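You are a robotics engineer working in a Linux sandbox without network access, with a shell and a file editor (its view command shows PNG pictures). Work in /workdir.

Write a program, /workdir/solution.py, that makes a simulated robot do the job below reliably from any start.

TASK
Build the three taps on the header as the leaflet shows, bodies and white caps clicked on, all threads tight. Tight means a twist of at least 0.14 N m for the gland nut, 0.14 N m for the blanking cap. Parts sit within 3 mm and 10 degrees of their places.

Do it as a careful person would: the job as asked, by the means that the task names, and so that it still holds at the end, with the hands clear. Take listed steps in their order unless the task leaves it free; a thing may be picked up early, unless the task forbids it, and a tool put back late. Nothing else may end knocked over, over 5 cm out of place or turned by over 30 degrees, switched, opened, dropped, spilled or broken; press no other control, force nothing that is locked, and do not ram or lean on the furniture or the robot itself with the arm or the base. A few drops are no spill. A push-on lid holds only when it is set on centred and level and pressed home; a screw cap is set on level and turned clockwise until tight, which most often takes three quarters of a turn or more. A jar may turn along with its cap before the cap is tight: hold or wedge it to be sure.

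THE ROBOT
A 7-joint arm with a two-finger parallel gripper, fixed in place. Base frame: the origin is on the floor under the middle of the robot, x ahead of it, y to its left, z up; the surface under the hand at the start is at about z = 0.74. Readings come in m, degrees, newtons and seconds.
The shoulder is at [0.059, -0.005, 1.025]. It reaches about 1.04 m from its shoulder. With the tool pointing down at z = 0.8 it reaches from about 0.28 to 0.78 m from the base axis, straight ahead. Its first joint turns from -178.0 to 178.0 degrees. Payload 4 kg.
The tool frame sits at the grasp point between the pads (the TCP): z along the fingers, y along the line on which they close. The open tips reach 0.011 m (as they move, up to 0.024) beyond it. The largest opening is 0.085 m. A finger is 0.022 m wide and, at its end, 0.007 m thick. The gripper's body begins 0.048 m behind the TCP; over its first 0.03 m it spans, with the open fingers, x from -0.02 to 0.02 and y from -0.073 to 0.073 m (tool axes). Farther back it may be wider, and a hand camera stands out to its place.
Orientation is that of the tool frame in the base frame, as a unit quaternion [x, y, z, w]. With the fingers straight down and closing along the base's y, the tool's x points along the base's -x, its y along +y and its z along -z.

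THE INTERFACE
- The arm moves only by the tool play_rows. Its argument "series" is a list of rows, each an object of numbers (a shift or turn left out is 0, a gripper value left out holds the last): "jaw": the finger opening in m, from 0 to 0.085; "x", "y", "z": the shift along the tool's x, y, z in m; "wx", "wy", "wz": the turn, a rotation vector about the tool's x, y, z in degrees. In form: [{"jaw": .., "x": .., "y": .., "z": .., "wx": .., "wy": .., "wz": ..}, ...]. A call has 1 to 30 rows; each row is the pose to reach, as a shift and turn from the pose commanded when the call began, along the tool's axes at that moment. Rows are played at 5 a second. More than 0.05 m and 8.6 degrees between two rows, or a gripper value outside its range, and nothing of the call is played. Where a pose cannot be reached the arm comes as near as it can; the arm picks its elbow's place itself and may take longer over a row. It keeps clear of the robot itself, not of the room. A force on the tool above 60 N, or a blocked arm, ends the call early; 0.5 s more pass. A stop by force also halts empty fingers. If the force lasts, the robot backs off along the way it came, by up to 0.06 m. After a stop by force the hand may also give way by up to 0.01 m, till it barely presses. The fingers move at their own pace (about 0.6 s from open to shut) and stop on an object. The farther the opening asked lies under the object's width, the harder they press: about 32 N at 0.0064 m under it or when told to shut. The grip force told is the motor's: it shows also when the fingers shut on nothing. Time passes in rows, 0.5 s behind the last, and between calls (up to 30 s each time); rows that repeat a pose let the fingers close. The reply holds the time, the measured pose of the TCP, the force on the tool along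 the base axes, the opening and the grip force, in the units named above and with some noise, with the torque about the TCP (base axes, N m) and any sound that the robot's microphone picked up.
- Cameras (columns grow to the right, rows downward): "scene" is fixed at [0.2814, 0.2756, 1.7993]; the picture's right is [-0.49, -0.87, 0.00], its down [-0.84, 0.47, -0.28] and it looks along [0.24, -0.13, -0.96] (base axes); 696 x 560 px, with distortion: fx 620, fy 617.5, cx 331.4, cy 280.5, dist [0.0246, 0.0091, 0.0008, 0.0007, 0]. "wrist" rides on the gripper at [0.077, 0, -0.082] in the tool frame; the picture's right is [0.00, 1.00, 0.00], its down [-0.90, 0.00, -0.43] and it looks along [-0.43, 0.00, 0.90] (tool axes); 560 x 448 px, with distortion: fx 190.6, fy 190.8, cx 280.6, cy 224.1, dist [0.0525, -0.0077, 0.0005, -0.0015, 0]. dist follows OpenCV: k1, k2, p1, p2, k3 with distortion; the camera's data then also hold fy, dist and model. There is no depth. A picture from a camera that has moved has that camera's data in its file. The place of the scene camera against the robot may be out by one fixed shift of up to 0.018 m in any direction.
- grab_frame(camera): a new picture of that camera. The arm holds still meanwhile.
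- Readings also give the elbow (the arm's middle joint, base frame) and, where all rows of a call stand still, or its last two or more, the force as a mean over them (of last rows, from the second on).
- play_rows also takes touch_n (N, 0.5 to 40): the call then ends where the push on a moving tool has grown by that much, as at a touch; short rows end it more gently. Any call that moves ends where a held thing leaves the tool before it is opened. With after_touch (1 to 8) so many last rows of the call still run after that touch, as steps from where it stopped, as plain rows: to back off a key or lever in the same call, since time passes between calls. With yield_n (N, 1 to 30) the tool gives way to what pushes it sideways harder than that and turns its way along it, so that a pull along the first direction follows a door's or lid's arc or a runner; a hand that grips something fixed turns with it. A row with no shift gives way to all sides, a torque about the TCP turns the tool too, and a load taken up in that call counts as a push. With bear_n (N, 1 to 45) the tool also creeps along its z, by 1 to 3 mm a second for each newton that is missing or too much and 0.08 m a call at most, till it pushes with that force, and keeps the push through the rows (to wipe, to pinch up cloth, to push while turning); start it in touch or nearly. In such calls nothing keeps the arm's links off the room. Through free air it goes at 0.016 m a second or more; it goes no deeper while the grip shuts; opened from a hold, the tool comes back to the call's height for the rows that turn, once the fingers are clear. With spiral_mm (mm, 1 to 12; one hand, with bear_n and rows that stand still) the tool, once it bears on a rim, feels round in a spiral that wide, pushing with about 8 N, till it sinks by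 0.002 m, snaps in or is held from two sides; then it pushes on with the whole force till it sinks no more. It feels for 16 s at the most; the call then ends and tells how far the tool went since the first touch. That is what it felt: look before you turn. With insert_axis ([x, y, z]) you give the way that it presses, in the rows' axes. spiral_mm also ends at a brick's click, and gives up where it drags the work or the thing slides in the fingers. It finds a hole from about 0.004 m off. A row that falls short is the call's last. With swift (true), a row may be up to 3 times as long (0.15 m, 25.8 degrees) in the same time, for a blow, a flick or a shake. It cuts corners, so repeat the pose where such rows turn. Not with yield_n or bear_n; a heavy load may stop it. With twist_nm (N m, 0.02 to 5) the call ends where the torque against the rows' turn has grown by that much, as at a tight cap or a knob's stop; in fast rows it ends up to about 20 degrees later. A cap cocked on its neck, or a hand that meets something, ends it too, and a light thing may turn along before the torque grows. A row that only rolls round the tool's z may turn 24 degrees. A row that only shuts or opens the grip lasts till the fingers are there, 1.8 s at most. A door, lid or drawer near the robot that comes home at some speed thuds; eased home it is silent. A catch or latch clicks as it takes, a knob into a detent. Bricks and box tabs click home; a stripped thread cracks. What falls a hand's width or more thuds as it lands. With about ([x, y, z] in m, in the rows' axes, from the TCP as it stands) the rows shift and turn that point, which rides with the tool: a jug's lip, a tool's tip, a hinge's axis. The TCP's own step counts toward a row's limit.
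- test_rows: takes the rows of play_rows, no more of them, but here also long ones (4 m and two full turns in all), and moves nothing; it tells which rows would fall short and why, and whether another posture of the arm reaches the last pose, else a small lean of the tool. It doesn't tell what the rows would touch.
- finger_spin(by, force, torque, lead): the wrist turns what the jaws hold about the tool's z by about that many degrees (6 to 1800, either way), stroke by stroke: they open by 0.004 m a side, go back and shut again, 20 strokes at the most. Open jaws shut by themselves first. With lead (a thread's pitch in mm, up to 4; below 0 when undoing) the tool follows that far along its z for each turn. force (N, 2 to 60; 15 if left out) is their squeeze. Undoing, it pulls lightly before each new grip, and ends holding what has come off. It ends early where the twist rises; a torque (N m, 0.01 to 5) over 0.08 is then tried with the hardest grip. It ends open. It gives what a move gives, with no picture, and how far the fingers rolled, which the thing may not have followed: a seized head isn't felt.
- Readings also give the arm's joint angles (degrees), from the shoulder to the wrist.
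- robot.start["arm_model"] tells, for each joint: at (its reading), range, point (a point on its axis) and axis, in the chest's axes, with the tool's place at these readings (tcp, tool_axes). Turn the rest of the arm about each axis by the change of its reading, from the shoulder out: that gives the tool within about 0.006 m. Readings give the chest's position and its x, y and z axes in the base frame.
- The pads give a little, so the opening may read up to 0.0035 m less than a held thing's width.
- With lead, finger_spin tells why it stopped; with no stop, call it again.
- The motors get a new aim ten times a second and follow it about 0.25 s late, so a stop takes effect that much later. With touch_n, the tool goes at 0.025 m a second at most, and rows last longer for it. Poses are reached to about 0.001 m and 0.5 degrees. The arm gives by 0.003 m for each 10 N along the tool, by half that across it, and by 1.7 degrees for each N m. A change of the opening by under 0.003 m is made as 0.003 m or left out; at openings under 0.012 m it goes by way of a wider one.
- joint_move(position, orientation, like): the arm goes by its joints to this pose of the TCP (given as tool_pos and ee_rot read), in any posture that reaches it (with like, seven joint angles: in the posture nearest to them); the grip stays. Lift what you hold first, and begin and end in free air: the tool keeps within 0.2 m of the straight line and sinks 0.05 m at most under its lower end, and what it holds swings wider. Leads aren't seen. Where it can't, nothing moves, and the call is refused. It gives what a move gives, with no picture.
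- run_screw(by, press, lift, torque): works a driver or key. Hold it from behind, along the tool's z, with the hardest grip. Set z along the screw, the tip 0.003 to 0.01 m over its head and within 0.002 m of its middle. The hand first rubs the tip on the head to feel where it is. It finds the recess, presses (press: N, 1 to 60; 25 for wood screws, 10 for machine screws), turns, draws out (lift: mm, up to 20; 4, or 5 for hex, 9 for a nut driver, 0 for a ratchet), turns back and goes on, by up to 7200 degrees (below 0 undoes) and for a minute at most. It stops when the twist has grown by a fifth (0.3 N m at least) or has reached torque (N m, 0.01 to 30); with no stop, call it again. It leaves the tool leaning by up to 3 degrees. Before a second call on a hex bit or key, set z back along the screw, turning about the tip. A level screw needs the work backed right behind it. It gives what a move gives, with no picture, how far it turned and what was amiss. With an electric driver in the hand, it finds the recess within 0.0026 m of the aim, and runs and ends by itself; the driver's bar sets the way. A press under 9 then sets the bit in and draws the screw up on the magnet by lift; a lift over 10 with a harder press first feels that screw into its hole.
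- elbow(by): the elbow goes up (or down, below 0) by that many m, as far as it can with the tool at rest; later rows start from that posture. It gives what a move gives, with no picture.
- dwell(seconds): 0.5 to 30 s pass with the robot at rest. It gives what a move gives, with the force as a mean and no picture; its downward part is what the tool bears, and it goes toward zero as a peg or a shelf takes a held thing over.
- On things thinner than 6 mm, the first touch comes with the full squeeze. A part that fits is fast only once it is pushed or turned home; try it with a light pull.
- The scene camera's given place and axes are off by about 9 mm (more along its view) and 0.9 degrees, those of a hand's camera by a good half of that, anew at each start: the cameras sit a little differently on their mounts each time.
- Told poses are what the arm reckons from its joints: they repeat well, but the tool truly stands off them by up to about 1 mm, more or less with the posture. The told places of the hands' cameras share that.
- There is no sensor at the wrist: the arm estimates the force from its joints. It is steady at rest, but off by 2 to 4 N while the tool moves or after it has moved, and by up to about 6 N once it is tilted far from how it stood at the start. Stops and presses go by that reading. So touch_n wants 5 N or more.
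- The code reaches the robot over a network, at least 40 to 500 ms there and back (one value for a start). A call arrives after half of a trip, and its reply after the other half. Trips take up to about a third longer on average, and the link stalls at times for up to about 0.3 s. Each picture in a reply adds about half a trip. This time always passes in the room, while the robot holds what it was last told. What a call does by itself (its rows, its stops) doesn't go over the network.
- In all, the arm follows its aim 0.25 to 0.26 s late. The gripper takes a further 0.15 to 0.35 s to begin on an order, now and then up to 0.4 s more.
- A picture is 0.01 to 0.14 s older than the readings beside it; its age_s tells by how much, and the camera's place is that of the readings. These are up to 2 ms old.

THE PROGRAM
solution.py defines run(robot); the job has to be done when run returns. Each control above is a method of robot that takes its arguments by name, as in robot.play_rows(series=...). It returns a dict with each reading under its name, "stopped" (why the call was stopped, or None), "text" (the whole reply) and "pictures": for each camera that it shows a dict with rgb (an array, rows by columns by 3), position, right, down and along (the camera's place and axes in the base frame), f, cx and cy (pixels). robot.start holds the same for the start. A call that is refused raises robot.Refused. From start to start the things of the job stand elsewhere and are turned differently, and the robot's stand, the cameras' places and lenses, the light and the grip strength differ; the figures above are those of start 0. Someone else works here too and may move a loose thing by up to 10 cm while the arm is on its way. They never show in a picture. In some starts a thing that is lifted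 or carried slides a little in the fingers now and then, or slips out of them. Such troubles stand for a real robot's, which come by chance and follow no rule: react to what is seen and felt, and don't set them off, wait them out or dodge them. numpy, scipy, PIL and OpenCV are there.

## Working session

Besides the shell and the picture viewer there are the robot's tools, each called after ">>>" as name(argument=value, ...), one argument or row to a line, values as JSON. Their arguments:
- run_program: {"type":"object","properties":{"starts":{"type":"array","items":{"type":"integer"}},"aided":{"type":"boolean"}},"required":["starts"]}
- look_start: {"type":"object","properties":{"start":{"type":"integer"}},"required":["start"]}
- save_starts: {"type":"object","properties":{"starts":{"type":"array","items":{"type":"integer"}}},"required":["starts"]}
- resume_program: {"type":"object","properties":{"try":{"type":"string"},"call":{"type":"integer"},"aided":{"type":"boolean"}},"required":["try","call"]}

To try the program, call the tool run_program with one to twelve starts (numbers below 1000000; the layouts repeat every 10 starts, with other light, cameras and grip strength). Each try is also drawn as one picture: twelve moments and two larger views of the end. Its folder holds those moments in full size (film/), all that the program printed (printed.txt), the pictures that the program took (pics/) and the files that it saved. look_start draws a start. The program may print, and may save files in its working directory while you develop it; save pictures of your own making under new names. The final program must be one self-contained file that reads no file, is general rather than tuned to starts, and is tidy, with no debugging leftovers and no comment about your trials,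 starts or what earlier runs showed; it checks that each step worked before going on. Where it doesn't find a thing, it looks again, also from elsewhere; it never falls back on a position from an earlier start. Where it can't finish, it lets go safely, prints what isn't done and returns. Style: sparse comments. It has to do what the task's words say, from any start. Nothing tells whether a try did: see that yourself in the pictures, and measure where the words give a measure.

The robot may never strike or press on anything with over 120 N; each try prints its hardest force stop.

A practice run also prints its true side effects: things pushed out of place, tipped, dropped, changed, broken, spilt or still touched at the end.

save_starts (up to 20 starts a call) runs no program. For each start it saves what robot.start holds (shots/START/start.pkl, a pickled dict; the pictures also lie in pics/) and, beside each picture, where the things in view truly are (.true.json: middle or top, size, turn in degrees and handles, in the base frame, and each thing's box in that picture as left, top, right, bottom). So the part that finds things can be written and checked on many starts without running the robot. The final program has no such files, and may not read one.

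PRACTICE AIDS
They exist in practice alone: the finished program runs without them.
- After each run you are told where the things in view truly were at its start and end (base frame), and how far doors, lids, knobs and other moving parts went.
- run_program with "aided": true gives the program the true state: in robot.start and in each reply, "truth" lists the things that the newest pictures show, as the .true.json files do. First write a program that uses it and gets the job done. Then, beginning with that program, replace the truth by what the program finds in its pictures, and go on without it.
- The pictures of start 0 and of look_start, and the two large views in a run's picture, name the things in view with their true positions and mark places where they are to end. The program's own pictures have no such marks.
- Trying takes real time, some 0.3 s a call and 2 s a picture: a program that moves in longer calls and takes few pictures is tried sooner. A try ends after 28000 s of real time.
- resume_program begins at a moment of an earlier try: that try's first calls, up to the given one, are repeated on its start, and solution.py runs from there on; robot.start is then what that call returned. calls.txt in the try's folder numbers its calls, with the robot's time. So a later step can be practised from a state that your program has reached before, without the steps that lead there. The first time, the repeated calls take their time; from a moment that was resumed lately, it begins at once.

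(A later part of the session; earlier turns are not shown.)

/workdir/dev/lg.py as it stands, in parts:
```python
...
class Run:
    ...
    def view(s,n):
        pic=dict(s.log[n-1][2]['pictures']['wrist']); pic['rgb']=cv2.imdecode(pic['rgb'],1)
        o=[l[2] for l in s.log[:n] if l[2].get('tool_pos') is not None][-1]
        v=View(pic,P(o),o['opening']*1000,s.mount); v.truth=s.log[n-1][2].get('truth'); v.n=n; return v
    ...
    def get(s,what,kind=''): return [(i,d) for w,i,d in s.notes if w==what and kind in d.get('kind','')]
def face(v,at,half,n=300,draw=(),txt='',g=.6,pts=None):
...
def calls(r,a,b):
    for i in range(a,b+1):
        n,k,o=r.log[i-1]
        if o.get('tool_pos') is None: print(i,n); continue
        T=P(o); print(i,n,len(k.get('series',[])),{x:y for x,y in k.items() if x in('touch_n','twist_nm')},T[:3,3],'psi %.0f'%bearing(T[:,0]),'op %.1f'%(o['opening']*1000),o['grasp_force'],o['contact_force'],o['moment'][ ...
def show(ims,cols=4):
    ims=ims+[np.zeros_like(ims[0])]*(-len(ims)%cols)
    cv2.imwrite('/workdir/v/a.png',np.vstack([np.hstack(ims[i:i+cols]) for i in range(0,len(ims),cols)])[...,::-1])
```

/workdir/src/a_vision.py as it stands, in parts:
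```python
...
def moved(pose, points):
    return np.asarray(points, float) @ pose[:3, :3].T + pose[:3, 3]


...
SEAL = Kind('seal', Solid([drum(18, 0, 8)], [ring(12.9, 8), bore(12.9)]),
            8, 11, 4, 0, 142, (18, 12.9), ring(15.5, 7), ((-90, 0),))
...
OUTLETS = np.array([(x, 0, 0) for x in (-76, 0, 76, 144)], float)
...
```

>>> run_program(
  starts=[62,63,64,65,66,67,68,69,70,71,74,80],
  aided=true,
)

```text
start 62: the program ran to its end; ended at 1491 s after 647 calls; force stops 0; side effects: none; picture: runs/035_start62/film.png
truly, at the start (base frame, m): tap header middle [0.575, -0.03, 0.775], turned -90.0 degrees; outlet seal middle [0.517, 0.33, 0.748], turned -89.0 degrees; tap spindle middle [0.52, -0.23, 0.772], turned -90.0 degrees; red wing handle middle [0.776, -0.136, 0.747], turned -153.0 degrees; outlet seal middle [0.519, 0.25, 0.748], turned -89.0 degrees; tap spindle middle [0.52, -0.31, 0.772], turned -90.0 degrees; blue wing handle middle [0.721, -0.271, 0.751], turned 19.0 degrees; outlet seal middle [0.521, 0.17, 0.748], turned -89.0 degrees; tap spindle middle [0.52, -0.39, 0.772], turned -90.0 degrees; orange wing handle middle [0.791, -0.223, 0.751], turned 12.0 degrees; tap body middle [0.685, 0.37, 0.769], turned 42.0 degrees; gland nut middle [0.699, -0.383, 0.752], turned 76.0 degrees; handle cap middle [0.785, -0.291, 0.751], turned -139.0 degrees; tap body middle [0.604, 0.261, 0.769], turned 21.0 degrees; gland nut middle [0.65, -0.317, 0.752], turned -173.0 degrees; handle cap middle [0.695, -0.141, 0.747], turned 158.0 degrees
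truly, at the end (base frame, m): tap header middle [0.575, -0.03, 0.775], turned -90.0 degrees; outlet seal middle [0.59, -0.074, 0.79], turned -136.0 degrees; red wing handle middle [0.59, 0.078, 0.856], turned 90.0 degrees; outlet seal middle [0.59, 0.078, 0.79], turned -136.0 degrees; blue wing handle middle [0.59, 0.002, 0.856], turned -90.0 degrees; orange wing handle middle [0.59, -0.074, 0.856], turned -90.0 degrees; tap body middle [0.569, 0.078, 0.819], turned -89.0 degrees; gland nut middle [0.59, 0.002, 0.841], turned 45.0 degrees; handle cap middle [0.59, 0.078, 0.871], turned 161.0 degrees; tap body middle [0.569, 0.002, 0.819], turned -89.0 degrees; gland nut middle [0.59, -0.074, 0.841], turned -144.0 degrees; handle cap middle [0.59, 0.002, 0.871], turned -172.0 degrees; tap body middle [0.569, -0.074, 0.819], turned -91.0 degrees; gland nut middle [0.59, 0.078, 0.841], turned 115.0 degrees; handle cap middle [0.589, -0.074, 0.871], turned -172.0 degrees; blanking cap middle [0.59, -0.142, 0.805], turned 162.0 degrees

start 63: the program ran to its end; ended at 1654 s after 742 calls; force stops 0; side effects: none; picture: runs/035_start63/film.png
truly, at the start (base frame, m): tap header middle [0.636, -0.09, 0.775], turned -20.0 degrees; outlet seal middle [0.524, 0.238, 0.748], turned -91.0 degrees; tap spindle middle [0.52, -0.33, 0.772], turned -90.0 degrees; red wing handle middle [0.69, -0.237, 0.747], turned 98.0 degrees; outlet seal middle [0.522, 0.158, 0.748], turned -91.0 degrees; tap spindle middle [0.52, -0.41, 0.772], turned -90.0 degrees; blue wing handle middle [0.74, -0.442, 0.751], turned 27.0 degrees; outlet seal middle [0.52, 0.078, 0.748], turned -91.0 degrees; tap spindle middle [0.52, -0.49, 0.772], turned -90.0 degrees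; orange wing handle middle [0.636, -0.48, 0.751], turned 123.0 degrees; tap body middle [0.713, 0.268, 0.769], turned -148.0 degrees; gland nut middle [0.747, -0.317, 0.752], turned -95.0 degrees; handle cap middle [0.75, -0.253, 0.747], turned -102.0 degrees; tap body middle [0.625, 0.16, 0.769], turned -11.0 degrees; gland nut middle [0.58, -0.41, 0.752], turned -90.0 degrees; handle cap middle [0.58, -0.348, 0.751], turned -110.0 degrees
truly, at the end (base frame, m): tap header middle [0.636, -0.09, 0.775], turned -20.0 degrees; red wing handle middle [0.539, -0.039, 0.856], turned 160.0 degrees; outlet seal middle [0.682, -0.09, 0.79], turned -116.0 degrees; blue wing handle middle [0.611, -0.065, 0.856], turned -20.0 degrees; outlet seal middle [0.611, -0.065, 0.79], turned 174.0 degrees; orange wing handle middle [0.682, -0.091, 0.856], turned 160.0 degrees; tap body middle [0.532, -0.059, 0.819], turned -20.0 degrees; gland nut middle [0.682, -0.091, 0.841], turned -25.0 degrees; handle cap middle [0.61, -0.065, 0.871], turned -91.0 degrees; tap body middle [0.603, -0.085, 0.819], turned -20.0 degrees; gland nut middle [0.61, -0.065, 0.841], turned -65.0 degrees; handle cap middle [0.682, -0.091, 0.871], turned -84.0 degrees; tap body middle [0.674, -0.11, 0.819], turned -22.0 degrees; gland nut middle [0.539, -0.039, 0.841], turned 126.0 degrees; handle cap middle [0.539, -0.039, 0.871], turned 134.0 degrees; blanking cap middle [0.746, -0.114, 0.805], turned 165.0 degrees

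start 64: the program ran to its end; ended at 1466 s after 618 calls; force stops 0; side effects: none; picture: runs/035_start64/film.png
truly, at the start (base frame, m): tap header middle [0.575, -0.03, 0.775], turned -90.0 degrees; outlet seal middle [0.525, 0.332, 0.748], turned -90.0 degrees; tap spindle middle [0.52, -0.23, 0.772], turned -90.0 degrees; red wing handle middle [0.679, -0.398, 0.751], turned -106.0 degrees; outlet seal middle [0.525, 0.252, 0.748], turned -90.0 degrees; tap spindle middle [0.52, -0.31, 0.772], turned -90.0 degrees; blue wing handle middle [0.58, -0.324, 0.751], turned -86.0 degrees; outlet seal middle [0.525, 0.172, 0.748], turned -90.0 degrees; tap spindle middle [0.52, -0.39, 0.772], turned -90.0 degrees; orange wing handle middle [0.609, -0.401, 0.751], turned 115.0 degrees; tap body middle [0.703, 0.342, 0.769], turned -59.0 degrees; gland nut middle [0.734, -0.147, 0.748], turned 83.0 degrees; handle cap middle [0.659, -0.244, 0.751], turned -78.0 degrees; tap body middle [0.601, 0.246, 0.769], turned -75.0 degrees; gland nut middle [0.727, -0.086, 0.748], turned 134.0 degrees; handle cap middle [0.754, -0.403, 0.751], turned -78.0 degrees
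truly, at the end (base frame, m): tap header middle [0.575, -0.03, 0.775], turned -90.0 degrees; outlet seal middle [0.589, -0.074, 0.79], turned -141.0 degrees; red wing handle middle [0.59, 0.078, 0.856], turned -90.0 degrees; outlet seal middle [0.59, 0.078, 0.79], turned -141.0 degrees; blue wing handle middle [0.59, 0.003, 0.856], turned -90.0 degrees; orange wing handle middle [0.59, -0.074, 0.856], turned 90.0 degrees; tap body middle [0.569, 0.078, 0.819], turned -90.0 degrees; gland nut middle [0.59, -0.074, 0.841], turned 83.0 degrees; handle cap middle [0.59, 0.078, 0.871], turned -78.0 degrees; tap body middle [0.569, 0.002, 0.819], turned -91.0 degrees; gland nut middle [0.59, 0.002, 0.841], turned 134.0 degrees; handle cap middle [0.59, 0.002, 0.871], turned -123.0 degrees; tap body middle [0.569, -0.073, 0.819], turned -92.0 degrees; gland nut middle [0.59, 0.078, 0.841], turned 173.0 degrees; handle cap middle [0.589, -0.074, 0.871], turned -9.0 degrees; blanking cap middle [0.59, -0.142, 0.805], turned -120.0 degrees

start 65: the program ran to its end; ended at 1384 s after 669 calls; force stops 0; side effects: none; picture: runs/035_start65/film.png
truly, at the start (base frame, m): tap header middle [0.573, -0.132, 0.775], turned -90.0 degrees; outlet seal middle [0.521, 0.251, 0.748], turned -91.0 degrees; tap spindle middle [0.52, -0.33, 0.772], turned -90.0 degrees; red wing handle middle [0.764, -0.484, 0.751], turned 162.0 degrees; outlet seal middle [0.52, 0.171, 0.748], turned -91.0 degrees; tap spindle middle [0.52, -0.41, 0.772], turned -90.0 degrees; blue wing handle middle [0.703, -0.251, 0.747], turned 153.0 degrees; outlet seal middle [0.519, 0.091, 0.748], turned -91.0 degrees; tap spindle middle [0.52, -0.49, 0.772], turned -90.0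 degrees; orange wing handle middle [0.638, -0.404, 0.751], turned 82.0 degrees; tap body middle [0.722, 0.13, 0.769], turned 16.0 degrees; gland nut middle [0.767, -0.39, 0.752], turned -173.0 degrees; handle cap middle [0.704, -0.184, 0.747], turned -103.0 degrees; tap body middle [0.596, 0.158, 0.769], turned -127.0 degrees; gland nut middle [0.67, -0.334, 0.752], turned -1.0 degrees; handle cap middle [0.74, -0.435, 0.751], turned -123.0 degrees
truly, at the end (base frame, m): tap header middle [0.573, -0.132, 0.775], turned -90.0 degrees; red wing handle middle [0.588, -0.024, 0.856], turned 90.0 degrees; outlet seal middle [0.588, -0.1, 0.79], turned -137.0 degrees; blue wing handle middle [0.588, -0.1, 0.856], turned 90.0 degrees; outlet seal middle [0.587, -0.176, 0.79], turned -111.0 degrees; orange wing handle middle [0.588, -0.176, 0.856], turned 90.0 degrees; tap body middle [0.567, -0.024, 0.819], turned -91.0 degrees; gland nut middle [0.588, -0.024, 0.841], turned 127.0 degrees; handle cap middle [0.587, -0.176, 0.871], turned 107.0 degrees; tap body middle [0.567, -0.1, 0.819], turned -90.0 degrees; gland nut middle [0.588, -0.1, 0.841], turned 13.0 degrees; handle cap middle [0.588, -0.024, 0.871], turned -168.0 degrees; tap body middle [0.567, -0.176, 0.819], turned -90.0 degrees; gland nut middle [0.588, -0.176, 0.841], turned -75.0 degrees; handle cap middle [0.588, -0.1, 0.871], turned 119.0 degrees; blanking cap middle [0.588, -0.244, 0.805], turned 50.0 degrees

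start 66: the program ran to its end; ended at 1523 s after 653 calls; force stops 0; side effects: none; picture: runs/035_start66/film.png
truly, at the start (base frame, m): tap header middle [0.659, 0.003, 0.775], turned -5.0 degrees; outlet seal middle [0.495, 0.335, 0.748], turned -87.0 degrees; tap spindle middle [0.52, -0.23, 0.772], turned -90.0 degrees; red wing handle middle [0.751, -0.115, 0.747], turned 115.0 degrees; outlet seal middle [0.5, 0.256, 0.748], turned -87.0 degrees; tap spindle middle [0.52, -0.31, 0.772], turned -90.0 degrees; blue wing handle middle [0.734, -0.339, 0.751], turned 121.0 degrees; outlet seal middle [0.505, 0.176, 0.748], turned -87.0 degrees; tap spindle middle [0.52, -0.39, 0.772], turned -90.0 degrees; orange wing handle middle [0.64, -0.23, 0.751], turned -90.0 degrees; tap body middle [0.632, 0.365, 0.769], turned 75.0 degrees; gland nut middle [0.58, -0.23, 0.752], turned -90.0 degrees; handle cap middle [0.7, -0.143, 0.747], turned -148.0 degrees; tap body middle [0.605, 0.225, 0.77], turned 164.0 degrees; gland nut middle [0.636, -0.391, 0.752], turned -122.0 degrees; handle cap middle [0.586, -0.32, 0.751], turned 131.0 degrees
truly, at the end (base frame, m): tap header middle [0.659, 0.003, 0.775], turned -5.0 degrees; outlet seal middle [0.704, 0.014, 0.79], turned -128.0 degrees; red wing handle middle [0.552, 0.028, 0.856], turned 175.0 degrees; blue wing handle middle [0.629, 0.021, 0.856], turned 175.0 degrees; outlet seal middle [0.629, 0.022, 0.79], turned 176.0 degrees; orange wing handle middle [0.704, 0.015, 0.856], turned -5.0 degrees; tap body middle [0.551, 0.006, 0.819], turned -5.0 degrees; gland nut middle [0.704, 0.014, 0.841], turned -20.0 degrees; handle cap middle [0.704, 0.014, 0.872], turned -138.0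 degrees; tap body middle [0.702, -0.007, 0.819], turned -4.0 degrees; gland nut middle [0.628, 0.021, 0.841], turned -82.0 degrees; handle cap middle [0.628, 0.021, 0.872], turned 171.0 degrees; tap body middle [0.626, 0.0, 0.819], turned -5.0 degrees; gland nut middle [0.552, 0.027, 0.841], turned 18.0 degrees; handle cap middle [0.552, 0.027, 0.871], turned 164.0 degrees; blanking cap middle [0.772, 0.009, 0.805], turned -171.0 degrees

start 67: the program ran to its end; ended at 1659 s after 664 calls; force stops 0; side effects: none; picture: runs/035_start67/film.png
truly, at the start (base frame, m): tap header middle [0.628, 0.024, 0.775], turned -3.0 degrees; outlet seal middle [0.517, 0.375, 0.748], turned -88.0 degrees; tap spindle middle [0.52, -0.18, 0.772], turned -90.0 degrees; red wing handle middle [0.684, -0.33, 0.751], turned -90.0 degrees; outlet seal middle [0.52, 0.295, 0.748], turned -88.0 degrees; tap spindle middle [0.52, -0.26, 0.772], turned -90.0 degrees; blue wing handle middle [0.739, -0.262, 0.751], turned 110.0 degrees; outlet seal middle [0.523, 0.215, 0.748], turned -88.0 degrees; tap spindle middle [0.52, -0.34, 0.772], turned -90.0 degrees; orange wing handle middle [0.715, -0.194, 0.751], turned 14.0 degrees; tap body middle [0.607, 0.443, 0.769], turned -100.0 degrees; gland nut middle [0.635, -0.341, 0.752], turned 71.0 degrees; handle cap middle [0.794, -0.336, 0.751], turned -26.0 degrees; tap body middle [0.72, 0.37, 0.769], turned 94.0 degrees; gland nut middle [0.58, -0.26, 0.752], turned -90.0 degrees; handle cap middle [0.606, -0.207, 0.751], turned -2.0 degrees
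truly, at the end (base frame, m): tap header middle [0.628, 0.024, 0.775], turned -3.0 degrees; outlet seal middle [0.597, 0.041, 0.79], turned -128.0 degrees; red wing handle middle [0.522, 0.045, 0.856], turned -3.0 degrees; outlet seal middle [0.521, 0.045, 0.79], turned -37.0 degrees; blue wing handle middle [0.597, 0.041, 0.856], turned 177.0 degrees; outlet seal middle [0.673, 0.036, 0.79], turned 177.0 degrees; orange wing handle middle [0.673, 0.036, 0.856], turned -3.0 degrees; tap body middle [0.596, 0.02, 0.819], turned -4.0 degrees; gland nut middle [0.597, 0.041, 0.841], turned 114.0 degrees; handle cap middle [0.521, 0.045, 0.871], turned -27.0 degrees; tap body middle [0.52, 0.024, 0.819], turned -3.0 degrees; gland nut middle [0.521, 0.045, 0.841], turned -63.0 degrees; handle cap middle [0.673, 0.037, 0.871], turned 25.0 degrees; tap body middle [0.671, 0.016, 0.819], turned -4.0 degrees; gland nut middle [0.673, 0.037, 0.841], turned 162.0 degrees; handle cap middle [0.597, 0.041, 0.871], turned 84.0 degrees

start 68: the program ran to its end; ended at 1473 s after 660 calls; force stops 0; side effects: none; picture: runs/035_start68/film.png
truly, at the start (base frame, m): tap header middle [0.575, 0.12, 0.775], turned -90.0 degrees; outlet seal middle [0.515, 0.488, 0.748], turned -87.0 degrees; tap spindle middle [0.52, -0.08, 0.772], turned -90.0 degrees; red wing handle middle [0.725, -0.134, 0.751], turned -82.0 degrees; outlet seal middle [0.518, 0.408, 0.748], turned -87.0 degrees; tap spindle middle [0.52, -0.16, 0.772], turned -90.0 degrees; blue wing handle middle [0.685, 0.051, 0.747], turned -74.0 degrees; outlet seal middle [0.522, 0.329, 0.748], turned -87.0 degrees; tap spindle middle [0.52, -0.24, 0.772], turned -90.0 degrees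; orange wing handle middle [0.788, -0.102, 0.751], turned 73.0 degrees; tap body middle [0.601, 0.51, 0.77], turned 58.0 degrees; gland nut middle [0.605, -0.137, 0.752], turned 63.0 degrees; handle cap middle [0.728, 0.041, 0.747], turned -48.0 degrees; tap body middle [0.745, 0.498, 0.769], turned 62.0 degrees; gland nut middle [0.683, -0.211, 0.752], turned -179.0 degrees; handle cap middle [0.791, 0.047, 0.747], turned 25.0 degrees
truly, at the end (base frame, m): tap header middle [0.575, 0.12, 0.775], turned -90.0 degrees; outlet seal middle [0.59, 0.152, 0.79], turned -142.0 degrees; red wing handle middle [0.59, 0.229, 0.856], turned -90.0 degrees; outlet seal middle [0.59, 0.228, 0.79], turned -141.0 degrees; blue wing handle middle [0.59, 0.152, 0.856], turned -91.0 degrees; outlet seal middle [0.59, 0.076, 0.79], turned -112.0 degrees; orange wing handle middle [0.59, 0.076, 0.856], turned 90.0 degrees; tap body middle [0.569, 0.152, 0.819], turned -90.0 degrees; gland nut middle [0.59, 0.076, 0.841], turned 93.0 degrees; handle cap middle [0.59, 0.076, 0.871], turned -47.0 degrees; tap body middle [0.569, 0.228, 0.819], turned -90.0 degrees; gland nut middle [0.59, 0.152, 0.841], turned -144.0 degrees; handle cap middle [0.59, 0.152, 0.871], turned -18.0 degrees; tap body middle [0.569, 0.077, 0.819], turned -91.0 degrees; gland nut middle [0.59, 0.228, 0.841], turned -34.0 degrees; handle cap middle [0.59, 0.228, 0.871], turned 134.0 degrees

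start 69: the program ran to its end; ended at 1489 s after 761 calls; force stops 0; side effects: none; picture: runs/035_start69/film.png
truly, at the start (base frame, m): tap header middle [0.575, -0.03, 0.775], turned -90.0 degrees; outlet seal middle [0.521, 0.34, 0.748], turned -92.0 degrees; tap spindle middle [0.52, -0.23, 0.772], turned -90.0 degrees; red wing handle middle [0.79, -0.272, 0.751], turned 140.0 degrees; outlet seal middle [0.519, 0.26, 0.748], turned -92.0 degrees; tap spindle middle [0.52, -0.31, 0.772], turned -90.0 degrees; blue wing handle middle [0.711, -0.32, 0.751], turned 176.0 degrees; outlet seal middle [0.516, 0.18, 0.748], turned -92.0 degrees; tap spindle middle [0.52, -0.39, 0.772], turned -90.0 degrees; orange wing handle middle [0.574, -0.311, 0.751], turned 37.0 degrees; tap body middle [0.654, 0.378, 0.769], turned 6.0 degrees; gland nut middle [0.698, -0.129, 0.748], turned 6.0 degrees; handle cap middle [0.751, -0.124, 0.747], turned -176.0 degrees; tap body middle [0.751, 0.217, 0.769], turned 130.0 degrees; gland nut middle [0.786, -0.363, 0.752], turned -166.0 degrees; handle cap middle [0.785, -0.12, 0.747], turned -176.0 degrees
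truly, at the end (base frame, m): tap header middle [0.575, -0.03, 0.775], turned -90.0 degrees; outlet seal middle [0.59, -0.074, 0.79], turned -142.0 degrees; red wing handle middle [0.59, 0.078, 0.856], turned 90.0 degrees; outlet seal middle [0.59, 0.078, 0.79], turned -167.0 degrees; blue wing handle middle [0.59, 0.002, 0.856], turned 90.0 degrees; outlet seal middle [0.59, 0.002, 0.79], turned -115.0 degrees; orange wing handle middle [0.59, -0.073, 0.856], turned 90.0 degrees; tap body middle [0.569, 0.078, 0.819], turned -90.0 degrees; gland nut middle [0.59, -0.074, 0.841], turned 6.0 degrees; handle cap middle [0.59, 0.002, 0.871], turned 169.0 degrees; tap body middle [0.569, 0.002, 0.819], turned -90.0 degrees; gland nut middle [0.59, 0.078, 0.841], turned 119.0 degrees; handle cap middle [0.59, 0.078, 0.872], turned 123.0 degrees; tap body middle [0.569, -0.074, 0.819], turned -90.0 degrees; gland nut middle [0.59, 0.002, 0.841], turned 27.0 degrees; handle cap middle [0.59, -0.074, 0.871], turned -175.0 degrees

start 70: the program ran to its end; ended at 1810 s after 820 calls; force stops 0; side effects: none; picture: runs/035_start70/film.png
truly, at the start (base frame, m): tap header middle [0.529, 0.141, 0.775], turned -11.0 degrees; outlet seal middle [0.525, 0.482, 0.748], turned -90.0 degrees; tap spindle middle [0.52, -0.08, 0.772], turned -90.0 degrees; red wing handle middle [0.787, -0.116, 0.751], turned 153.0 degrees; outlet seal middle [0.525, 0.402, 0.748], turned -90.0 degrees; tap spindle middle [0.52, -0.16, 0.772], turned -90.0 degrees; blue wing handle middle [0.646, -0.201, 0.751], turned 22.0 degrees; outlet seal middle [0.525, 0.322, 0.748], turned -90.0 degrees; tap spindle middle [0.52, -0.24, 0.772], turned -90.0 degrees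; orange wing handle middle [0.706, -0.082, 0.751], turned 165.0 degrees; tap body middle [0.746, 0.341, 0.769], turned 66.0 degrees; gland nut middle [0.796, 0.009, 0.748], turned -120.0 degrees; handle cap middle [0.65, -0.135, 0.751], turned -168.0 degrees; tap body middle [0.592, 0.551, 0.769], turned 89.0 degrees; gland nut middle [0.794, -0.186, 0.752], turned 148.0 degrees; handle cap middle [0.718, -0.036, 0.747], turned 170.0 degrees
truly, at the end (base frame, m): tap header middle [0.529, 0.141, 0.775], turned -11.0 degrees; outlet seal middle [0.426, 0.177, 0.79], turned -68.0 degrees; tap spindle middle [0.402, 0.405, 0.788], turned 61.0 degrees; red wing handle middle [0.787, -0.116, 0.751], turned 153.0 degrees; outlet seal middle [0.5, 0.162, 0.79], turned -106.0 degrees; tap spindle middle [0.575, 0.147, 0.843], turned -11.0 degrees; blue wing handle middle [0.646, -0.201, 0.751], turned 22.0 degrees; outlet seal middle [0.575, 0.147, 0.79], turned -169.0 degrees; tap spindle middle [0.426, 0.177, 0.843], turned -11.0 degrees; orange wing handle middle [0.706, -0.082, 0.751], turned 165.0 degrees; tap body middle [0.422, 0.157, 0.819], turned -12.0 degrees; gland nut middle [0.402, 0.405, 0.793], turned -30.0 degrees; handle cap middle [0.65, -0.135, 0.751], turned -168.0 degrees; tap body middle [0.42, 0.395, 0.765], turned 60.0 degrees; gland nut middle [0.426, 0.177, 0.841], turned 146.0 degrees; handle cap middle [0.718, -0.036, 0.747], turned 170.0 degrees

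start 71: the program ran to its end; ended at 1498 s after 628 calls; force stops 0; side effects: none; picture: runs/035_start71/film.png
truly, at the start (base frame, m): tap header middle [0.575, 0.17, 0.775], turned -90.0 degrees; outlet seal middle [0.525, 0.532, 0.748], turned -90.0 degrees; tap spindle middle [0.52, -0.03, 0.772], turned -90.0 degrees; red wing handle middle [0.702, 0.056, 0.747], turned 64.0 degrees; outlet seal middle [0.525, 0.452, 0.748], turned -90.0 degrees; tap spindle middle [0.52, -0.11, 0.772], turned -90.0 degrees; blue wing handle middle [0.757, -0.122, 0.751], turned 173.0 degrees; outlet seal middle [0.525, 0.372, 0.748], turned -90.0 degrees; tap spindle middle [0.52, -0.19, 0.772], turned -90.0 degrees; orange wing handle middle [0.639, -0.106, 0.751], turned 142.0 degrees; tap body middle [0.557, 0.603, 0.769], turned -129.0 degrees; gland nut middle [0.617, -0.2, 0.752], turned 177.0 degrees; handle cap middle [0.769, 0.015, 0.747], turned 23.0 degrees; tap body middle [0.722, 0.564, 0.769], turned -7.0 degrees; gland nut middle [0.694, -0.181, 0.752], turned -142.0 degrees; handle cap middle [0.77, -0.074, 0.751], turned 62.0 degrees
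truly, at the end (base frame, m): tap header middle [0.575, 0.17, 0.775], turned -90.0 degrees; outlet seal middle [0.59, 0.202, 0.79], turned -148.0 degrees; red wing handle middle [0.59, 0.278, 0.856], turned 89.0 degrees; outlet seal middle [0.591, 0.278, 0.79], turned -128.0 degrees; blue wing handle middle [0.59, 0.202, 0.856], turned 89.0 degrees; outlet seal middle [0.59, 0.126, 0.79], turned -113.0 degrees; orange wing handle middle [0.59, 0.126, 0.856], turned 90.0 degrees; tap body middle [0.569, 0.202, 0.819], turned -90.0 degrees; gland nut middle [0.59, 0.278, 0.841], turned -138.0 degrees; handle cap middle [0.59, 0.202, 0.871], turned 23.0 degrees; tap body middle [0.569, 0.278, 0.819], turned -91.0 degrees; gland nut middle [0.59, 0.126, 0.841], turned -112.0 degrees; handle cap middle [0.59, 0.278, 0.871], turned 62.0 degrees; tap body middle [0.569, 0.126, 0.819], turned -90.0 degrees; gland nut middle [0.59, 0.202, 0.841], turned 9.0 degrees; handle cap middle [0.59, 0.126, 0.871], turned -9.0 degrees

start 74: the program ran to its end; ended at 1484 s after 754 calls; force stops 0; side effects: none; picture: runs/035_start74/film.png
truly, at the start (base frame, m): tap header middle [0.575, -0.03, 0.775], turned -90.0 degrees; outlet seal middle [0.525, 0.332, 0.748], turned -90.0 degrees; tap spindle middle [0.52, -0.23, 0.772], turned -90.0 degrees; red wing handle middle [0.679, -0.398, 0.751], turned -106.0 degrees; outlet seal middle [0.525, 0.252, 0.748], turned -90.0 degrees; tap spindle middle [0.52, -0.31, 0.772], turned -90.0 degrees; blue wing handle middle [0.58, -0.324, 0.751], turned -86.0 degrees; outlet seal middle [0.525, 0.172, 0.748], turned -90.0 degrees; tap spindle middle [0.52, -0.39, 0.772], turned -90.0 degrees; orange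 wing handle middle [0.609, -0.401, 0.751], turned 115.0 degrees; tap body middle [0.703, 0.342, 0.769], turned -59.0 degrees; gland nut middle [0.734, -0.147, 0.748], turned 83.0 degrees; handle cap middle [0.659, -0.244, 0.751], turned -78.0 degrees; tap body middle [0.601, 0.246, 0.769], turned -75.0 degrees; gland nut middle [0.727, -0.086, 0.748], turned 134.0 degrees; handle cap middle [0.754, -0.403, 0.751], turned -78.0 degrees
truly, at the end (base frame, m): tap header middle [0.575, -0.03, 0.775], turned -90.0 degrees; outlet seal middle [0.589, -0.074, 0.79], turned -150.0 degrees; red wing handle middle [0.591, 0.078, 0.856], turned -90.0 degrees; blue wing handle middle [0.59, 0.003, 0.856], turned -90.0 degrees; outlet seal middle [0.59, 0.078, 0.79], turned -110.0 degrees; orange wing handle middle [0.59, -0.073, 0.856], turned 90.0 degrees; tap body middle [0.569, 0.079, 0.819], turned -91.0 degrees; gland nut middle [0.59, 0.002, 0.841], turned 83.0 degrees; handle cap middle [0.59, 0.002, 0.871], turned -49.0 degrees; tap body middle [0.569, 0.003, 0.819], turned -91.0 degrees; gland nut middle [0.59, -0.074, 0.841], turned 134.0 degrees; handle cap middle [0.59, -0.074, 0.871], turned -123.0 degrees; tap body middle [0.569, -0.073, 0.819], turned -91.0 degrees; gland nut middle [0.59, 0.078, 0.841], turned 173.0 degrees; handle cap middle [0.59, 0.078, 0.871], turned 21.0 degrees; blanking cap middle [0.59, -0.142, 0.805], turned -120.0 degrees

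start 80: the program ran to its end; ended at 1461 s after 788 calls; force stops 0; side effects: none; picture: runs/035_start80/film.png
truly, at the start (base frame, m): tap header middle [0.529, 0.141, 0.775], turned -11.0 degrees; outlet seal middle [0.525, 0.482, 0.748], turned -90.0 degrees; tap spindle middle [0.52, -0.08, 0.772], turned -90.0 degrees; red wing handle middle [0.787, -0.116, 0.751], turned 153.0 degrees; outlet seal middle [0.525, 0.402, 0.748], turned -90.0 degrees; tap spindle middle [0.52, -0.16, 0.772], turned -90.0 degrees; blue wing handle middle [0.646, -0.201, 0.751], turned 22.0 degrees; outlet seal middle [0.525, 0.322, 0.748], turned -90.0 degrees; tap spindle middle [0.52, -0.24, 0.772], turned -90.0 degrees; orange wing handle middle [0.706, -0.082, 0.751], turned 165.0 degrees; tap body middle [0.746, 0.341, 0.769], turned 66.0 degrees; gland nut middle [0.796, 0.009, 0.748], turned -120.0 degrees; handle cap middle [0.65, -0.135, 0.751], turned -168.0 degrees; tap body middle [0.592, 0.551, 0.769], turned 89.0 degrees; gland nut middle [0.794, -0.186, 0.752], turned 148.0 degrees; handle cap middle [0.718, -0.036, 0.747], turned 170.0 degrees
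truly, at the end (base frame, m): tap header middle [0.529, 0.142, 0.775], turned -11.0 degrees; outlet seal middle [0.5, 0.163, 0.79], turned -106.0 degrees; red wing handle middle [0.426, 0.178, 0.856], turned 169.0 degrees; outlet seal middle [0.426, 0.178, 0.79], turned -67.0 degrees; blue wing handle middle [0.501, 0.162, 0.856], turned -11.0 degrees; outlet seal middle [0.575, 0.148, 0.79], turned 178.0 degrees; orange wing handle middle [0.575, 0.148, 0.856], turned 169.0 degrees; tap body middle [0.571, 0.127, 0.819], turned -11.0 degrees; gland nut middle [0.426, 0.178, 0.841], turned -102.0 degrees; handle cap middle [0.426, 0.178, 0.871], turned -135.0 degrees; tap body middle [0.422, 0.157, 0.819], turned -12.0 degrees; gland nut middle [0.5, 0.163, 0.841], turned 137.0 degrees; handle cap middle [0.575, 0.148, 0.871], turned -112.0 degrees; tap body middle [0.497, 0.142, 0.819], turned -11.0 degrees; gland nut middle [0.575, 0.148, 0.841], turned -49.0 degrees; handle cap middle [0.5, 0.162, 0.871], turned 44.0 degrees
```

```bash
cd /workdir/dev; ./sm 035 150 | grep -v '^LAST\|calibrated\|^  trouble' | sed 's/F=\[[^]]*\] Mz=[^ ]* //'
```

```text
#### /workdir/runs/035_start62
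  step =========== blanking cap on the spare outlet t=1254 #548
The three taps are built and the spare outlet is capped.
#### /workdir/runs/035_start63
  step =========== body on the HOT outlet t=194 #92
    # 103 STOP stopped in row 4: the held thing left the tool; the commanded pose is now the measured one
body on the HOT outlet: stopped in row 4: the held thing left the tool; the commanded pose is now the measured one
  set down t=356 #155 p=[400.3  21.4 804.4] psi=-10 op=25.9 gf=29.6  room=80.00
  step =========== blanking cap on the spare outlet t=1432 #647
The three taps are built and the spare outlet is capped.
#### /workdir/runs/035_start64
  step =========== seal on the RINSE outlet t=164 #71
seal on the RINSE outlet: the fingers missed it
  step =========== blanking cap on the spare outlet t=1256 #538
The three taps are built and the spare outlet is capped.
#### /workdir/runs/035_start65
  step =========== white cap on the RINSE outlet t=1078 #532
white cap on the RINSE outlet: the white cap is no longer there
  step =========== blanking cap on the spare outlet t=1202 #594
The three taps are built and the spare outlet is capped.
#### /workdir/runs/035_start66
  step =========== blanking cap on the spare outlet t=1281 #555
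The three taps are built and the spare outlet is capped.
#### /workdir/runs/035_start67
  step =========== white cap on the COLD outlet t=1218 #485
white cap on the COLD outlet: the white cap is no longer there
  step =========== blanking cap on the spare outlet t=1424 #577
The three taps are built and the spare outlet is capped.
#### /workdir/runs/035_start68
  step =========== blanking cap on the spare outlet t=1255 #570
The three taps are built and the spare outlet is capped.
#### /workdir/runs/035_start69
  step =========== seal on the RINSE outlet t=143 #76
seal on the RINSE outlet: the fingers missed it
seal on the RINSE outlet: the fingers missed it
seal on the RINSE outlet: the fingers missed it
seal on the RINSE outlet: the fingers missed it
seal on the RINSE outlet: the fingers missed it
seal on the RINSE outlet: the fingers missed it
seal on the RINSE outlet: the fingers missed it
seal on the RINSE outlet: the fingers missed it
  step =========== blanking cap on the spare outlet t=1286 #667
The three taps are built and the spare outlet is capped.
#### /workdir/runs/035_start70
  step =========== gland nut on the COLD outlet t=592 #288
    # 304 ['heard: pop']
gland nut on the COLD outlet: it does not go on
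gland nut on the COLD outlet: the arm fell short of its aim
  set down t=738 #361 p=[398.8 398.4 801. ] psi=60 op=35.2 gf=19.3  room=80.00
gland nut on the COLD outlet: it is not on the outlet
gland nut on the COLD outlet: no gland nut is to be seen
gland nut on the COLD outlet: no gland nut is to be seen
gland nut on the COLD outlet: no gland nut is to be seen
gland nut on the COLD outlet: no gland nut is to be seen
gland nut on the COLD outlet: no gland nut is to be seen
gland nut on the COLD outlet: no gland nut is to be seen
gland nut on the COLD outlet: no gland nut is to be seen
Stopped: the gland nut on the COLD outlet could not be fitted
Not done: gland nut on the COLD outlet; gland nut on the RINSE outlet; red handle on the HOT outlet; blue handle on the COLD outlet; orange handle on 
#### /workdir/runs/035_start71
  step =========== blanking cap on the spare outlet t=1257 #529
The three taps are built and the spare outlet is capped.
#### /workdir/runs/035_start74
  step =========== body on the RINSE outlet t=251 #139
body on the RINSE outlet: the body is no longer there
  step =========== blanking cap on the spare outlet t=1277 #656
The three taps are built and the spare outlet is capped.
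#### /workdir/runs/035_start80
  step =========== blanking cap on the spare outlet t=1229 #666
The three taps are built and the spare outlet is capped.
```

```bash
cd /workdir/dev; ./st 035 70 'gland nut on the COLD' 36 170 | grep -v 'header\|stock' ; ./st 035 69 'seal on the RINSE' 62 130 | grep -v 'header\|stock\|trouble\|missed';  ./st 035 64 'seal on the RINSE' 17 130 | grep -v 'header\|stock\|trouble'; python - <<'E'
from lg import *
r=Run(35,70); calls(r,299,312)
for i in range(301,308): print(i,r.log[i-1][2]['moment'])
ims=[face(r.view(n),(500,162,860),50,300) for n in (300,)+tuple([i for i in r.pics if i>300][:3])]
for st in (69,64):
    r=Run(35,st)
    L=[(i,d) for i,d in r.get('inspect','seal') if d['done']==2]
    for i,d in (L[:3]+L[-2:] if st==69 else L[:3]): ims.append(face(r.view(i),moved(d['header'],OUTLETS[2]-(0,0,5)),35,300,[(SEAL.solid,d['pose'])]))
show(ims,4)
E
```

```text
  step =========== gland nut on the COLD outlet t=592 #288
  sight #290 0.58[796.4   7.6 739.7] 0.58[796.4   7.6 739.7] 0.58[796.4   7.6 739.7] 0.09[760.9  19.  739.7]
  plan cost 1.3 psi -30 lean 10 w 36 crowd 0.0
  pick #294 0.65 [796.4   7.7 739.7  -0.   -0.    0. ] TRUE[796.   9. 748.] y-120.0 t0
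  gripped t=608 #297 p=[794.6   8.6 767.6] psi=-30 F=[-0.6  1.2  0.1] Mz=0.34 op=35.2 gf=20.2 
  hold score=0.23
  stands #300 psi -11 dH [ 0.2 -0.1] 0.44 mid [501.  161.7 894.9] TRUE[501. 162. 891.] y-101.0 t2
  touch t=623 #303 p=[498.6 162.2 871.1] psi=-11 F=[-0.4  0.3 -0.6] Mz=0.25 op=35.2 gf=20.5  short=4.50 off [ 0.  -0.2]
    # 304 ['heard: pop']
  touch t=631 #307 p=[498.7 162.1 872.3] psi=-12 F=[-1.1  0.6  1. ] Mz=0.3 op=35.2 gf=20.7  short=5.70 off [0.3 0.3]
  touch t=639 #311 p=[499.5 162.4 872.6] psi=-11 F=[-1.4  1.4  1.1] Mz=0.21 op=35.2 gf=20.5  short=6.00 off [0.3 0.1]
  touch t=648 #315 p=[498.7 161.9 872.5] psi=-12 F=[-1.  -0.3  1.1] Mz=0.16 op=35.2 gf=19.8  short=5.90 off [0.3 0.2]
  touch t=656 #319 p=[498.2 162.6 872.5] psi=-11 F=[1.3 0.2 1.6] Mz=0.09 op=35.2 gf=19.9  short=5.90 off [0.3 0.1]
  touch t=664 #323 p=[499.1 162.5 872.4] psi=-11 F=[-0.8 -0.1  1.2] Mz=0.28 op=35.2 gf=20.5  short=5.80 off [ 0.4 -0.6]
  touch t=673 #327 p=[499.5 162.3 872.5] psi=-11 F=[-1.3  0.7  0.8] Mz=0.28 op=35.2 gf=20.5  short=5.90 off [-0.5  0.2]
  touch t=681 #331 p=[498.8 161.5 872.5] psi=-11 F=[-0.4  0.8  0.4] Mz=0.15 op=35.2 gf=20.5  short=5.90 off [-0.2  0.5]
  touch t=689 #335 p=[497.9 161.9 872.5] psi=-11 F=[-0.4  0.2  0.9] Mz=0.24 op=35.2 gf=20.6  short=5.90 off [0.3 0.6]
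  touch t=698 #339 p=[498.4 162.7 872.5] psi=-11 F=[-0.6  0.1  0.7] Mz=0.1 op=35.2 gf=20.6  short=5.90 off [ 1.3 -0. ]
  touch t=706 #343 p=[498.3 163.1 872.4] psi=-11 F=[-0.6  0.5  0.2] Mz=0.09 op=35.2 gf=20.1  short=5.80 off [ 0.2 -0.7]
  touch t=714 #347 p=[499.3 163.1 872.5] psi=-12 F=[-1.9  0.8  1. ] Mz=0.28 op=35.2 gf=20.2  short=5.90 off [-0.2 -0.4]
gland nut on the COLD outlet: it does not go on
  trouble t=716 #348 p=[499.1 163.4 902.8] psi=-12 F=[-0.6  0.9 -1. ] Mz=-0.05 op=35.2 gf=19.9 False
gland nut on the COLD outlet: the arm fell short of its aim
  trouble t=726 #354 p=[397.  301.7 801.1] psi=30 F=[1.3 3.2 8.2] Mz=0.19 op=35.2 gf=19.2 False
  set down t=738 #361 p=[398.8 398.4 801. ] psi=60 F=[-0.3  0.6  0.3] Mz=0.16 op=35.2 gf=19.3  room=80.00
  inspect #371 0.02 gap 36.6 turn -0.0 tilt 0 
  suspects #407 1 0.34 [431.5 390.9 756.3] t81
  examined #417   TRUE[402. 405. 793.] y-30.0 t0
  sight #419 0.52[725.7  44.3 739.7] 0.52[725.7  44.3 739.7] 0.52[725.7  44.3 739.7] 0.19[708.7  66.6 739.7]
  plan cost 0.0 psi -20 lean -0 w 36 crowd 0.0
  pick #423 0.65 [725.5  44.2 739.7  -0.   -0.    0. ] 
  gripped t=895 #426 p=[725.7  44.  765.3] psi=-20 F=[-1.1  1.1  0.6] Mz=0.24 op=36.0 gf=26.8 
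  stands #429 psi -16 dH [-0.1  0.2] 0.36 mid [500.8 161.1 895.7] 
  step =========== seal on the RINSE outlet t=143 #76
  sight #78 0.86[521.6 339.2 743.7] 0.86[521.6 339.2 743.7] 0.86[521.6 339.2 743.7]
  plan cost 0.0 psi -50 lean 0 w 11 crowd 0.0
  pick #82 0.65 [521.6 339.3 743.7  -0.   -0.   -0. ] TRUE[521. 340. 748.] y-92.0 t0
  gripped t=156 #85 p=[511.6 331.3 772.3] psi=-50 F=[-0.3 -0.4  2.3] Mz=-0.07 op=10.5 gf=26.5 
  hold score=0.51
  stands #88 psi -95 dH [-0.1  0. ] 0.55 mid [589.6 -73.6 829. ] TRUE[590. -73. 831.] y-138.0 t4
  touch t=167 #90 p=[576.9 -72.8 834.2] psi=-95 F=[0.3 0.  1.3] Mz=0.13 op=10.5 gf=26.0  short=-0.10 off [-0.4 -0.2]
  inspect #94 0.62 gap 13.8 turn -45.5 tilt 28 TRUE[590. -74. 805.] y-141.0 t7
  inspect #107 0.62 gap 13.9 turn 44.9 tilt 22 TRUE[590. -74. 805.] y-141.0 t7
  inspect #120 0.60 gap 14.6 turn 45.0 tilt 23 TRUE[590. -74. 805.] y-141.0 t7
  inspect #133 0.60 gap 13.9 turn 45.0 tilt 23 TRUE[590. -74. 805.] y-141.0 t7
  inspect #146 0.63 gap 13.0 turn -0.0 tilt 22 TRUE[590. -74. 805.] y-141.0 t7
  inspect #159 0.61 gap 14.6 turn 45.0 tilt 23 TRUE[590. -74. 805.] y-141.0 t7
  inspect #172 0.58 gap 14.7 turn 45.0 tilt 23 TRUE[590. -74. 805.] y-141.0 t7
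  inspect #185 0.60 gap 13.4 turn -0.0 tilt 23 TRUE[590. -74. 805.] y-141.0 t7
  inspect #198 0.63 gap 13.8 turn -0.0 tilt 0 TRUE[590. -74. 805.] y-141.0 t7
  click t=347 #200 p=[589.9 -74.2 817.6] psi=-90 F=[-0.1 -0.9  2.4] Mz=0.1 op=29.6 gf=0.1 False short=0.32
  inspect #203 0.47 gap -0.8 turn 0.0 tilt 0 TRUE[590. -74. 790.] y-142.0 t0
  step =========== body on the HOT outlet t=355 #207
  sight #209 0.82[652.8 399.  743.6] 0.82[652.8 399.  743.6] 0.82[652.8 399.  743.6] 0.09[673.8 381.  739.6]
  plan cost 1.0 psi 6 lean 5 w 27 crowd 0.0
  pick #213 0.42 [652.7 398.9 743.6  -0.   -0.  -84.1] TRUE[654. 378. 769.] y6.0 t1
  gripped t=370 #216 p=[651.2 398.5 807.3] psi=6 F=[-0.9  0.1  1.7] Mz=-0.07 op=26.9 gf=40.9 
  hold score=0.47
  stands #219 psi -90 dH [0.1 0. ] 0.68 mid [590.5  77.9 849.9] TRUE[569.  78. 851.] y-86.0 t0
  touch t=382 #221 p=[590.2  79.4 858.9] psi=-90 F=[-0.8 -2.3  2.7] Mz=-0.11 op=26.9 gf=39.8  short=0.11 off [-0.  -0.2]
  inspect #225 0.33 gap 6.6 turn 14.9 tilt 0 TRUE[568.  74. 820.] y-82.0 t5
  inspect #233 0.62 gap 1.4 turn -8.4 tilt 0 TRUE[569.  81. 820.] y-98.0 t0
  inspect #241 0.63 gap -0.2 turn 0.2 tilt 0 TRUE[569.  78. 820.] y-90.0 t0
    # 243 ['heard: snap']
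  click t=426 #243 p=[590.8  78.1 868.1] psi=-90 F=[-0.2 -0.3  4.5] Mz=0.02 op=0.0 gf=31.2 True short=0.46
  inspect #246 0.62 gap -0.8 turn -0.1 tilt 0 TRUE[569.  78. 819.] y-90.0 t0
  step =========== body on the COLD outlet t=428 #246
  sight #248 0.83[735.5 202.9 743.6] 0.83[735.5 202.9 743.6] 0.83[735.5 202.9 743.6] 0.06[706.4 222.1 743.6]
  plan cost 1.1 psi -90 lean -0 w 27 crowd 0.0
  pick #252 0.62 [735.6 202.8 743.6  -0.    0.   40.6] TRUE[751. 217. 769.] y130.0 t0
  step =========== seal on the RINSE outlet t=164 #71
  sight #73 0.80[524.1 332.3 743.1] 0.80[524.1 332.3 743.1] 0.80[524.1 332.3 743.1]
  plan cost 0.0 psi -50 lean -0 w 11 crowd 0.0
  pick #77 0.56 [524.2 332.3 743.1   0.    0.   -0. ] TRUE[525. 332. 748.] y-90.0 t0
  gripped t=181 #80 p=[514.1 324.4 771.5] psi=-50 F=[-2.5 -0.5 -1.7] Mz=0.13 op=10.9 gf=20.9 
  hold score=0.42
  stands #83 psi -95 dH [ 0.1 -0. ] 0.54 mid [589.2 -73.4 829.8] TRUE[589. -73. 832.] y-135.0 t5
  touch t=193 #85 p=[576.6 -71.6 833.8] psi=-95 F=[ 0.  -1.2 -0.6] Mz=0.2 op=10.9 gf=19.8  short=0.30 off [-0.4  0.3]
  inspect #89 0.60 gap 17.7 turn -135.1 tilt 15 TRUE[590. -73. 808.] y-141.0 t15
  click t=203 #91 p=[590.7 -74.2 835. ] psi=-90 F=[ 2.6 -0.7 -0.2] Mz=0.07 op=30.4 gf=1.0 False short=18.26
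  inspect #94 0.61 gap 16.7 turn -90.6 tilt 12 TRUE[590. -74. 807.] y-140.0 t11
seal on the RINSE outlet: the fingers missed it
  inspect #107 0.42 gap -0.4 turn 0.0 tilt 0 TRUE[590. -74. 790.] y-140.0 t0
  step =========== body on the HOT outlet t=241 #111
299 play_rows 20 {} [499.1 162.1 914.8] psi -11 op 35.2 20.4 [-0.9, 1.6, -0.3] 0.17 
300 grab_frame
301 play_rows 3 {} [498.  162.5 910.4] psi -11 op 35.2 20.2 [-0.4, 0.2, -0.3] 0.31 
302 play_rows 20 {'touch_n': 6} [498.6 162.2 871.1] psi -11 op 35.2 20.6 [-0.3, 0.5, -0.3] 0.22 stopped in row 19: the force on the tool
303 play_rows 4 {'touch_n': 6} [498.6 162.2 871.1] psi -11 op 35.2 20.5 [-0.4, 0.3, -0.6] 0.25 stopped in row 3: the force on the tool 
304 play_rows 6 {} [498.  162.  902.9] psi -11 op 35.2 20.2 [-1.1, 0.4, -1.5] -0.01 
305 play_rows 3 {} [498.5 162.1 902.5] psi -11 op 35.2 20.8 [-0.7, 0.4, -1.3] 0.0 
306 play_rows 17 {'touch_n': 6} [498.7 162.  872.3] psi -11 op 35.2 20.6 [-1.7, 1.4, 0.5] 0.24 stopped in row 15: the force on the tool
307 play_rows 5 {'touch_n': 6} [498.7 162.1 872.3] psi -12 op 35.2 20.7 [-1.1, 0.6, 1.0] 0.3 stopped in row 3: the force on the tool 
308 play_rows 6 {} [499.1 161.8 902.9] psi -11 op 35.2 21.0 [-0.9, 0.0, -1.0] 0.0 
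309 play_rows 3 {} [499.8 162.1 902.1] psi -11 op 35.2 20.4 [-0.5, 0.5, -1.7] 0.05 
310 play_rows 17 {'touch_n': 6} [499.7 162.3 872.6] psi -11 op 35.2 20.0 [-1.3, 1.4, 1.0] 0.28 stopped in row 15: the force on the tool
311 play_rows 5 {'touch_n': 6} [499.5 162.4 872.6] psi -11 op 35.2 20.5 [-1.4, 1.4, 1.1] 0.21 stopped in row 3: the force on the tool 
312 play_rows 6 {} [499.  162.6 902.3] psi -11 op 35.2 20.4 [-1.1, 0.2, -1.7] -0.02 
301 [-0.04, -0.1, 0.31]
302 [-0.09, -0.13, 0.22]
303 [-0.09, -0.14, 0.25]
304 [-0.02, -0.26, -0.01]
305 [-0.05, -0.23, 0.0]
306 [-0.15, -0.24, 0.24]
307 [-0.03, -0.14, 0.3]
```

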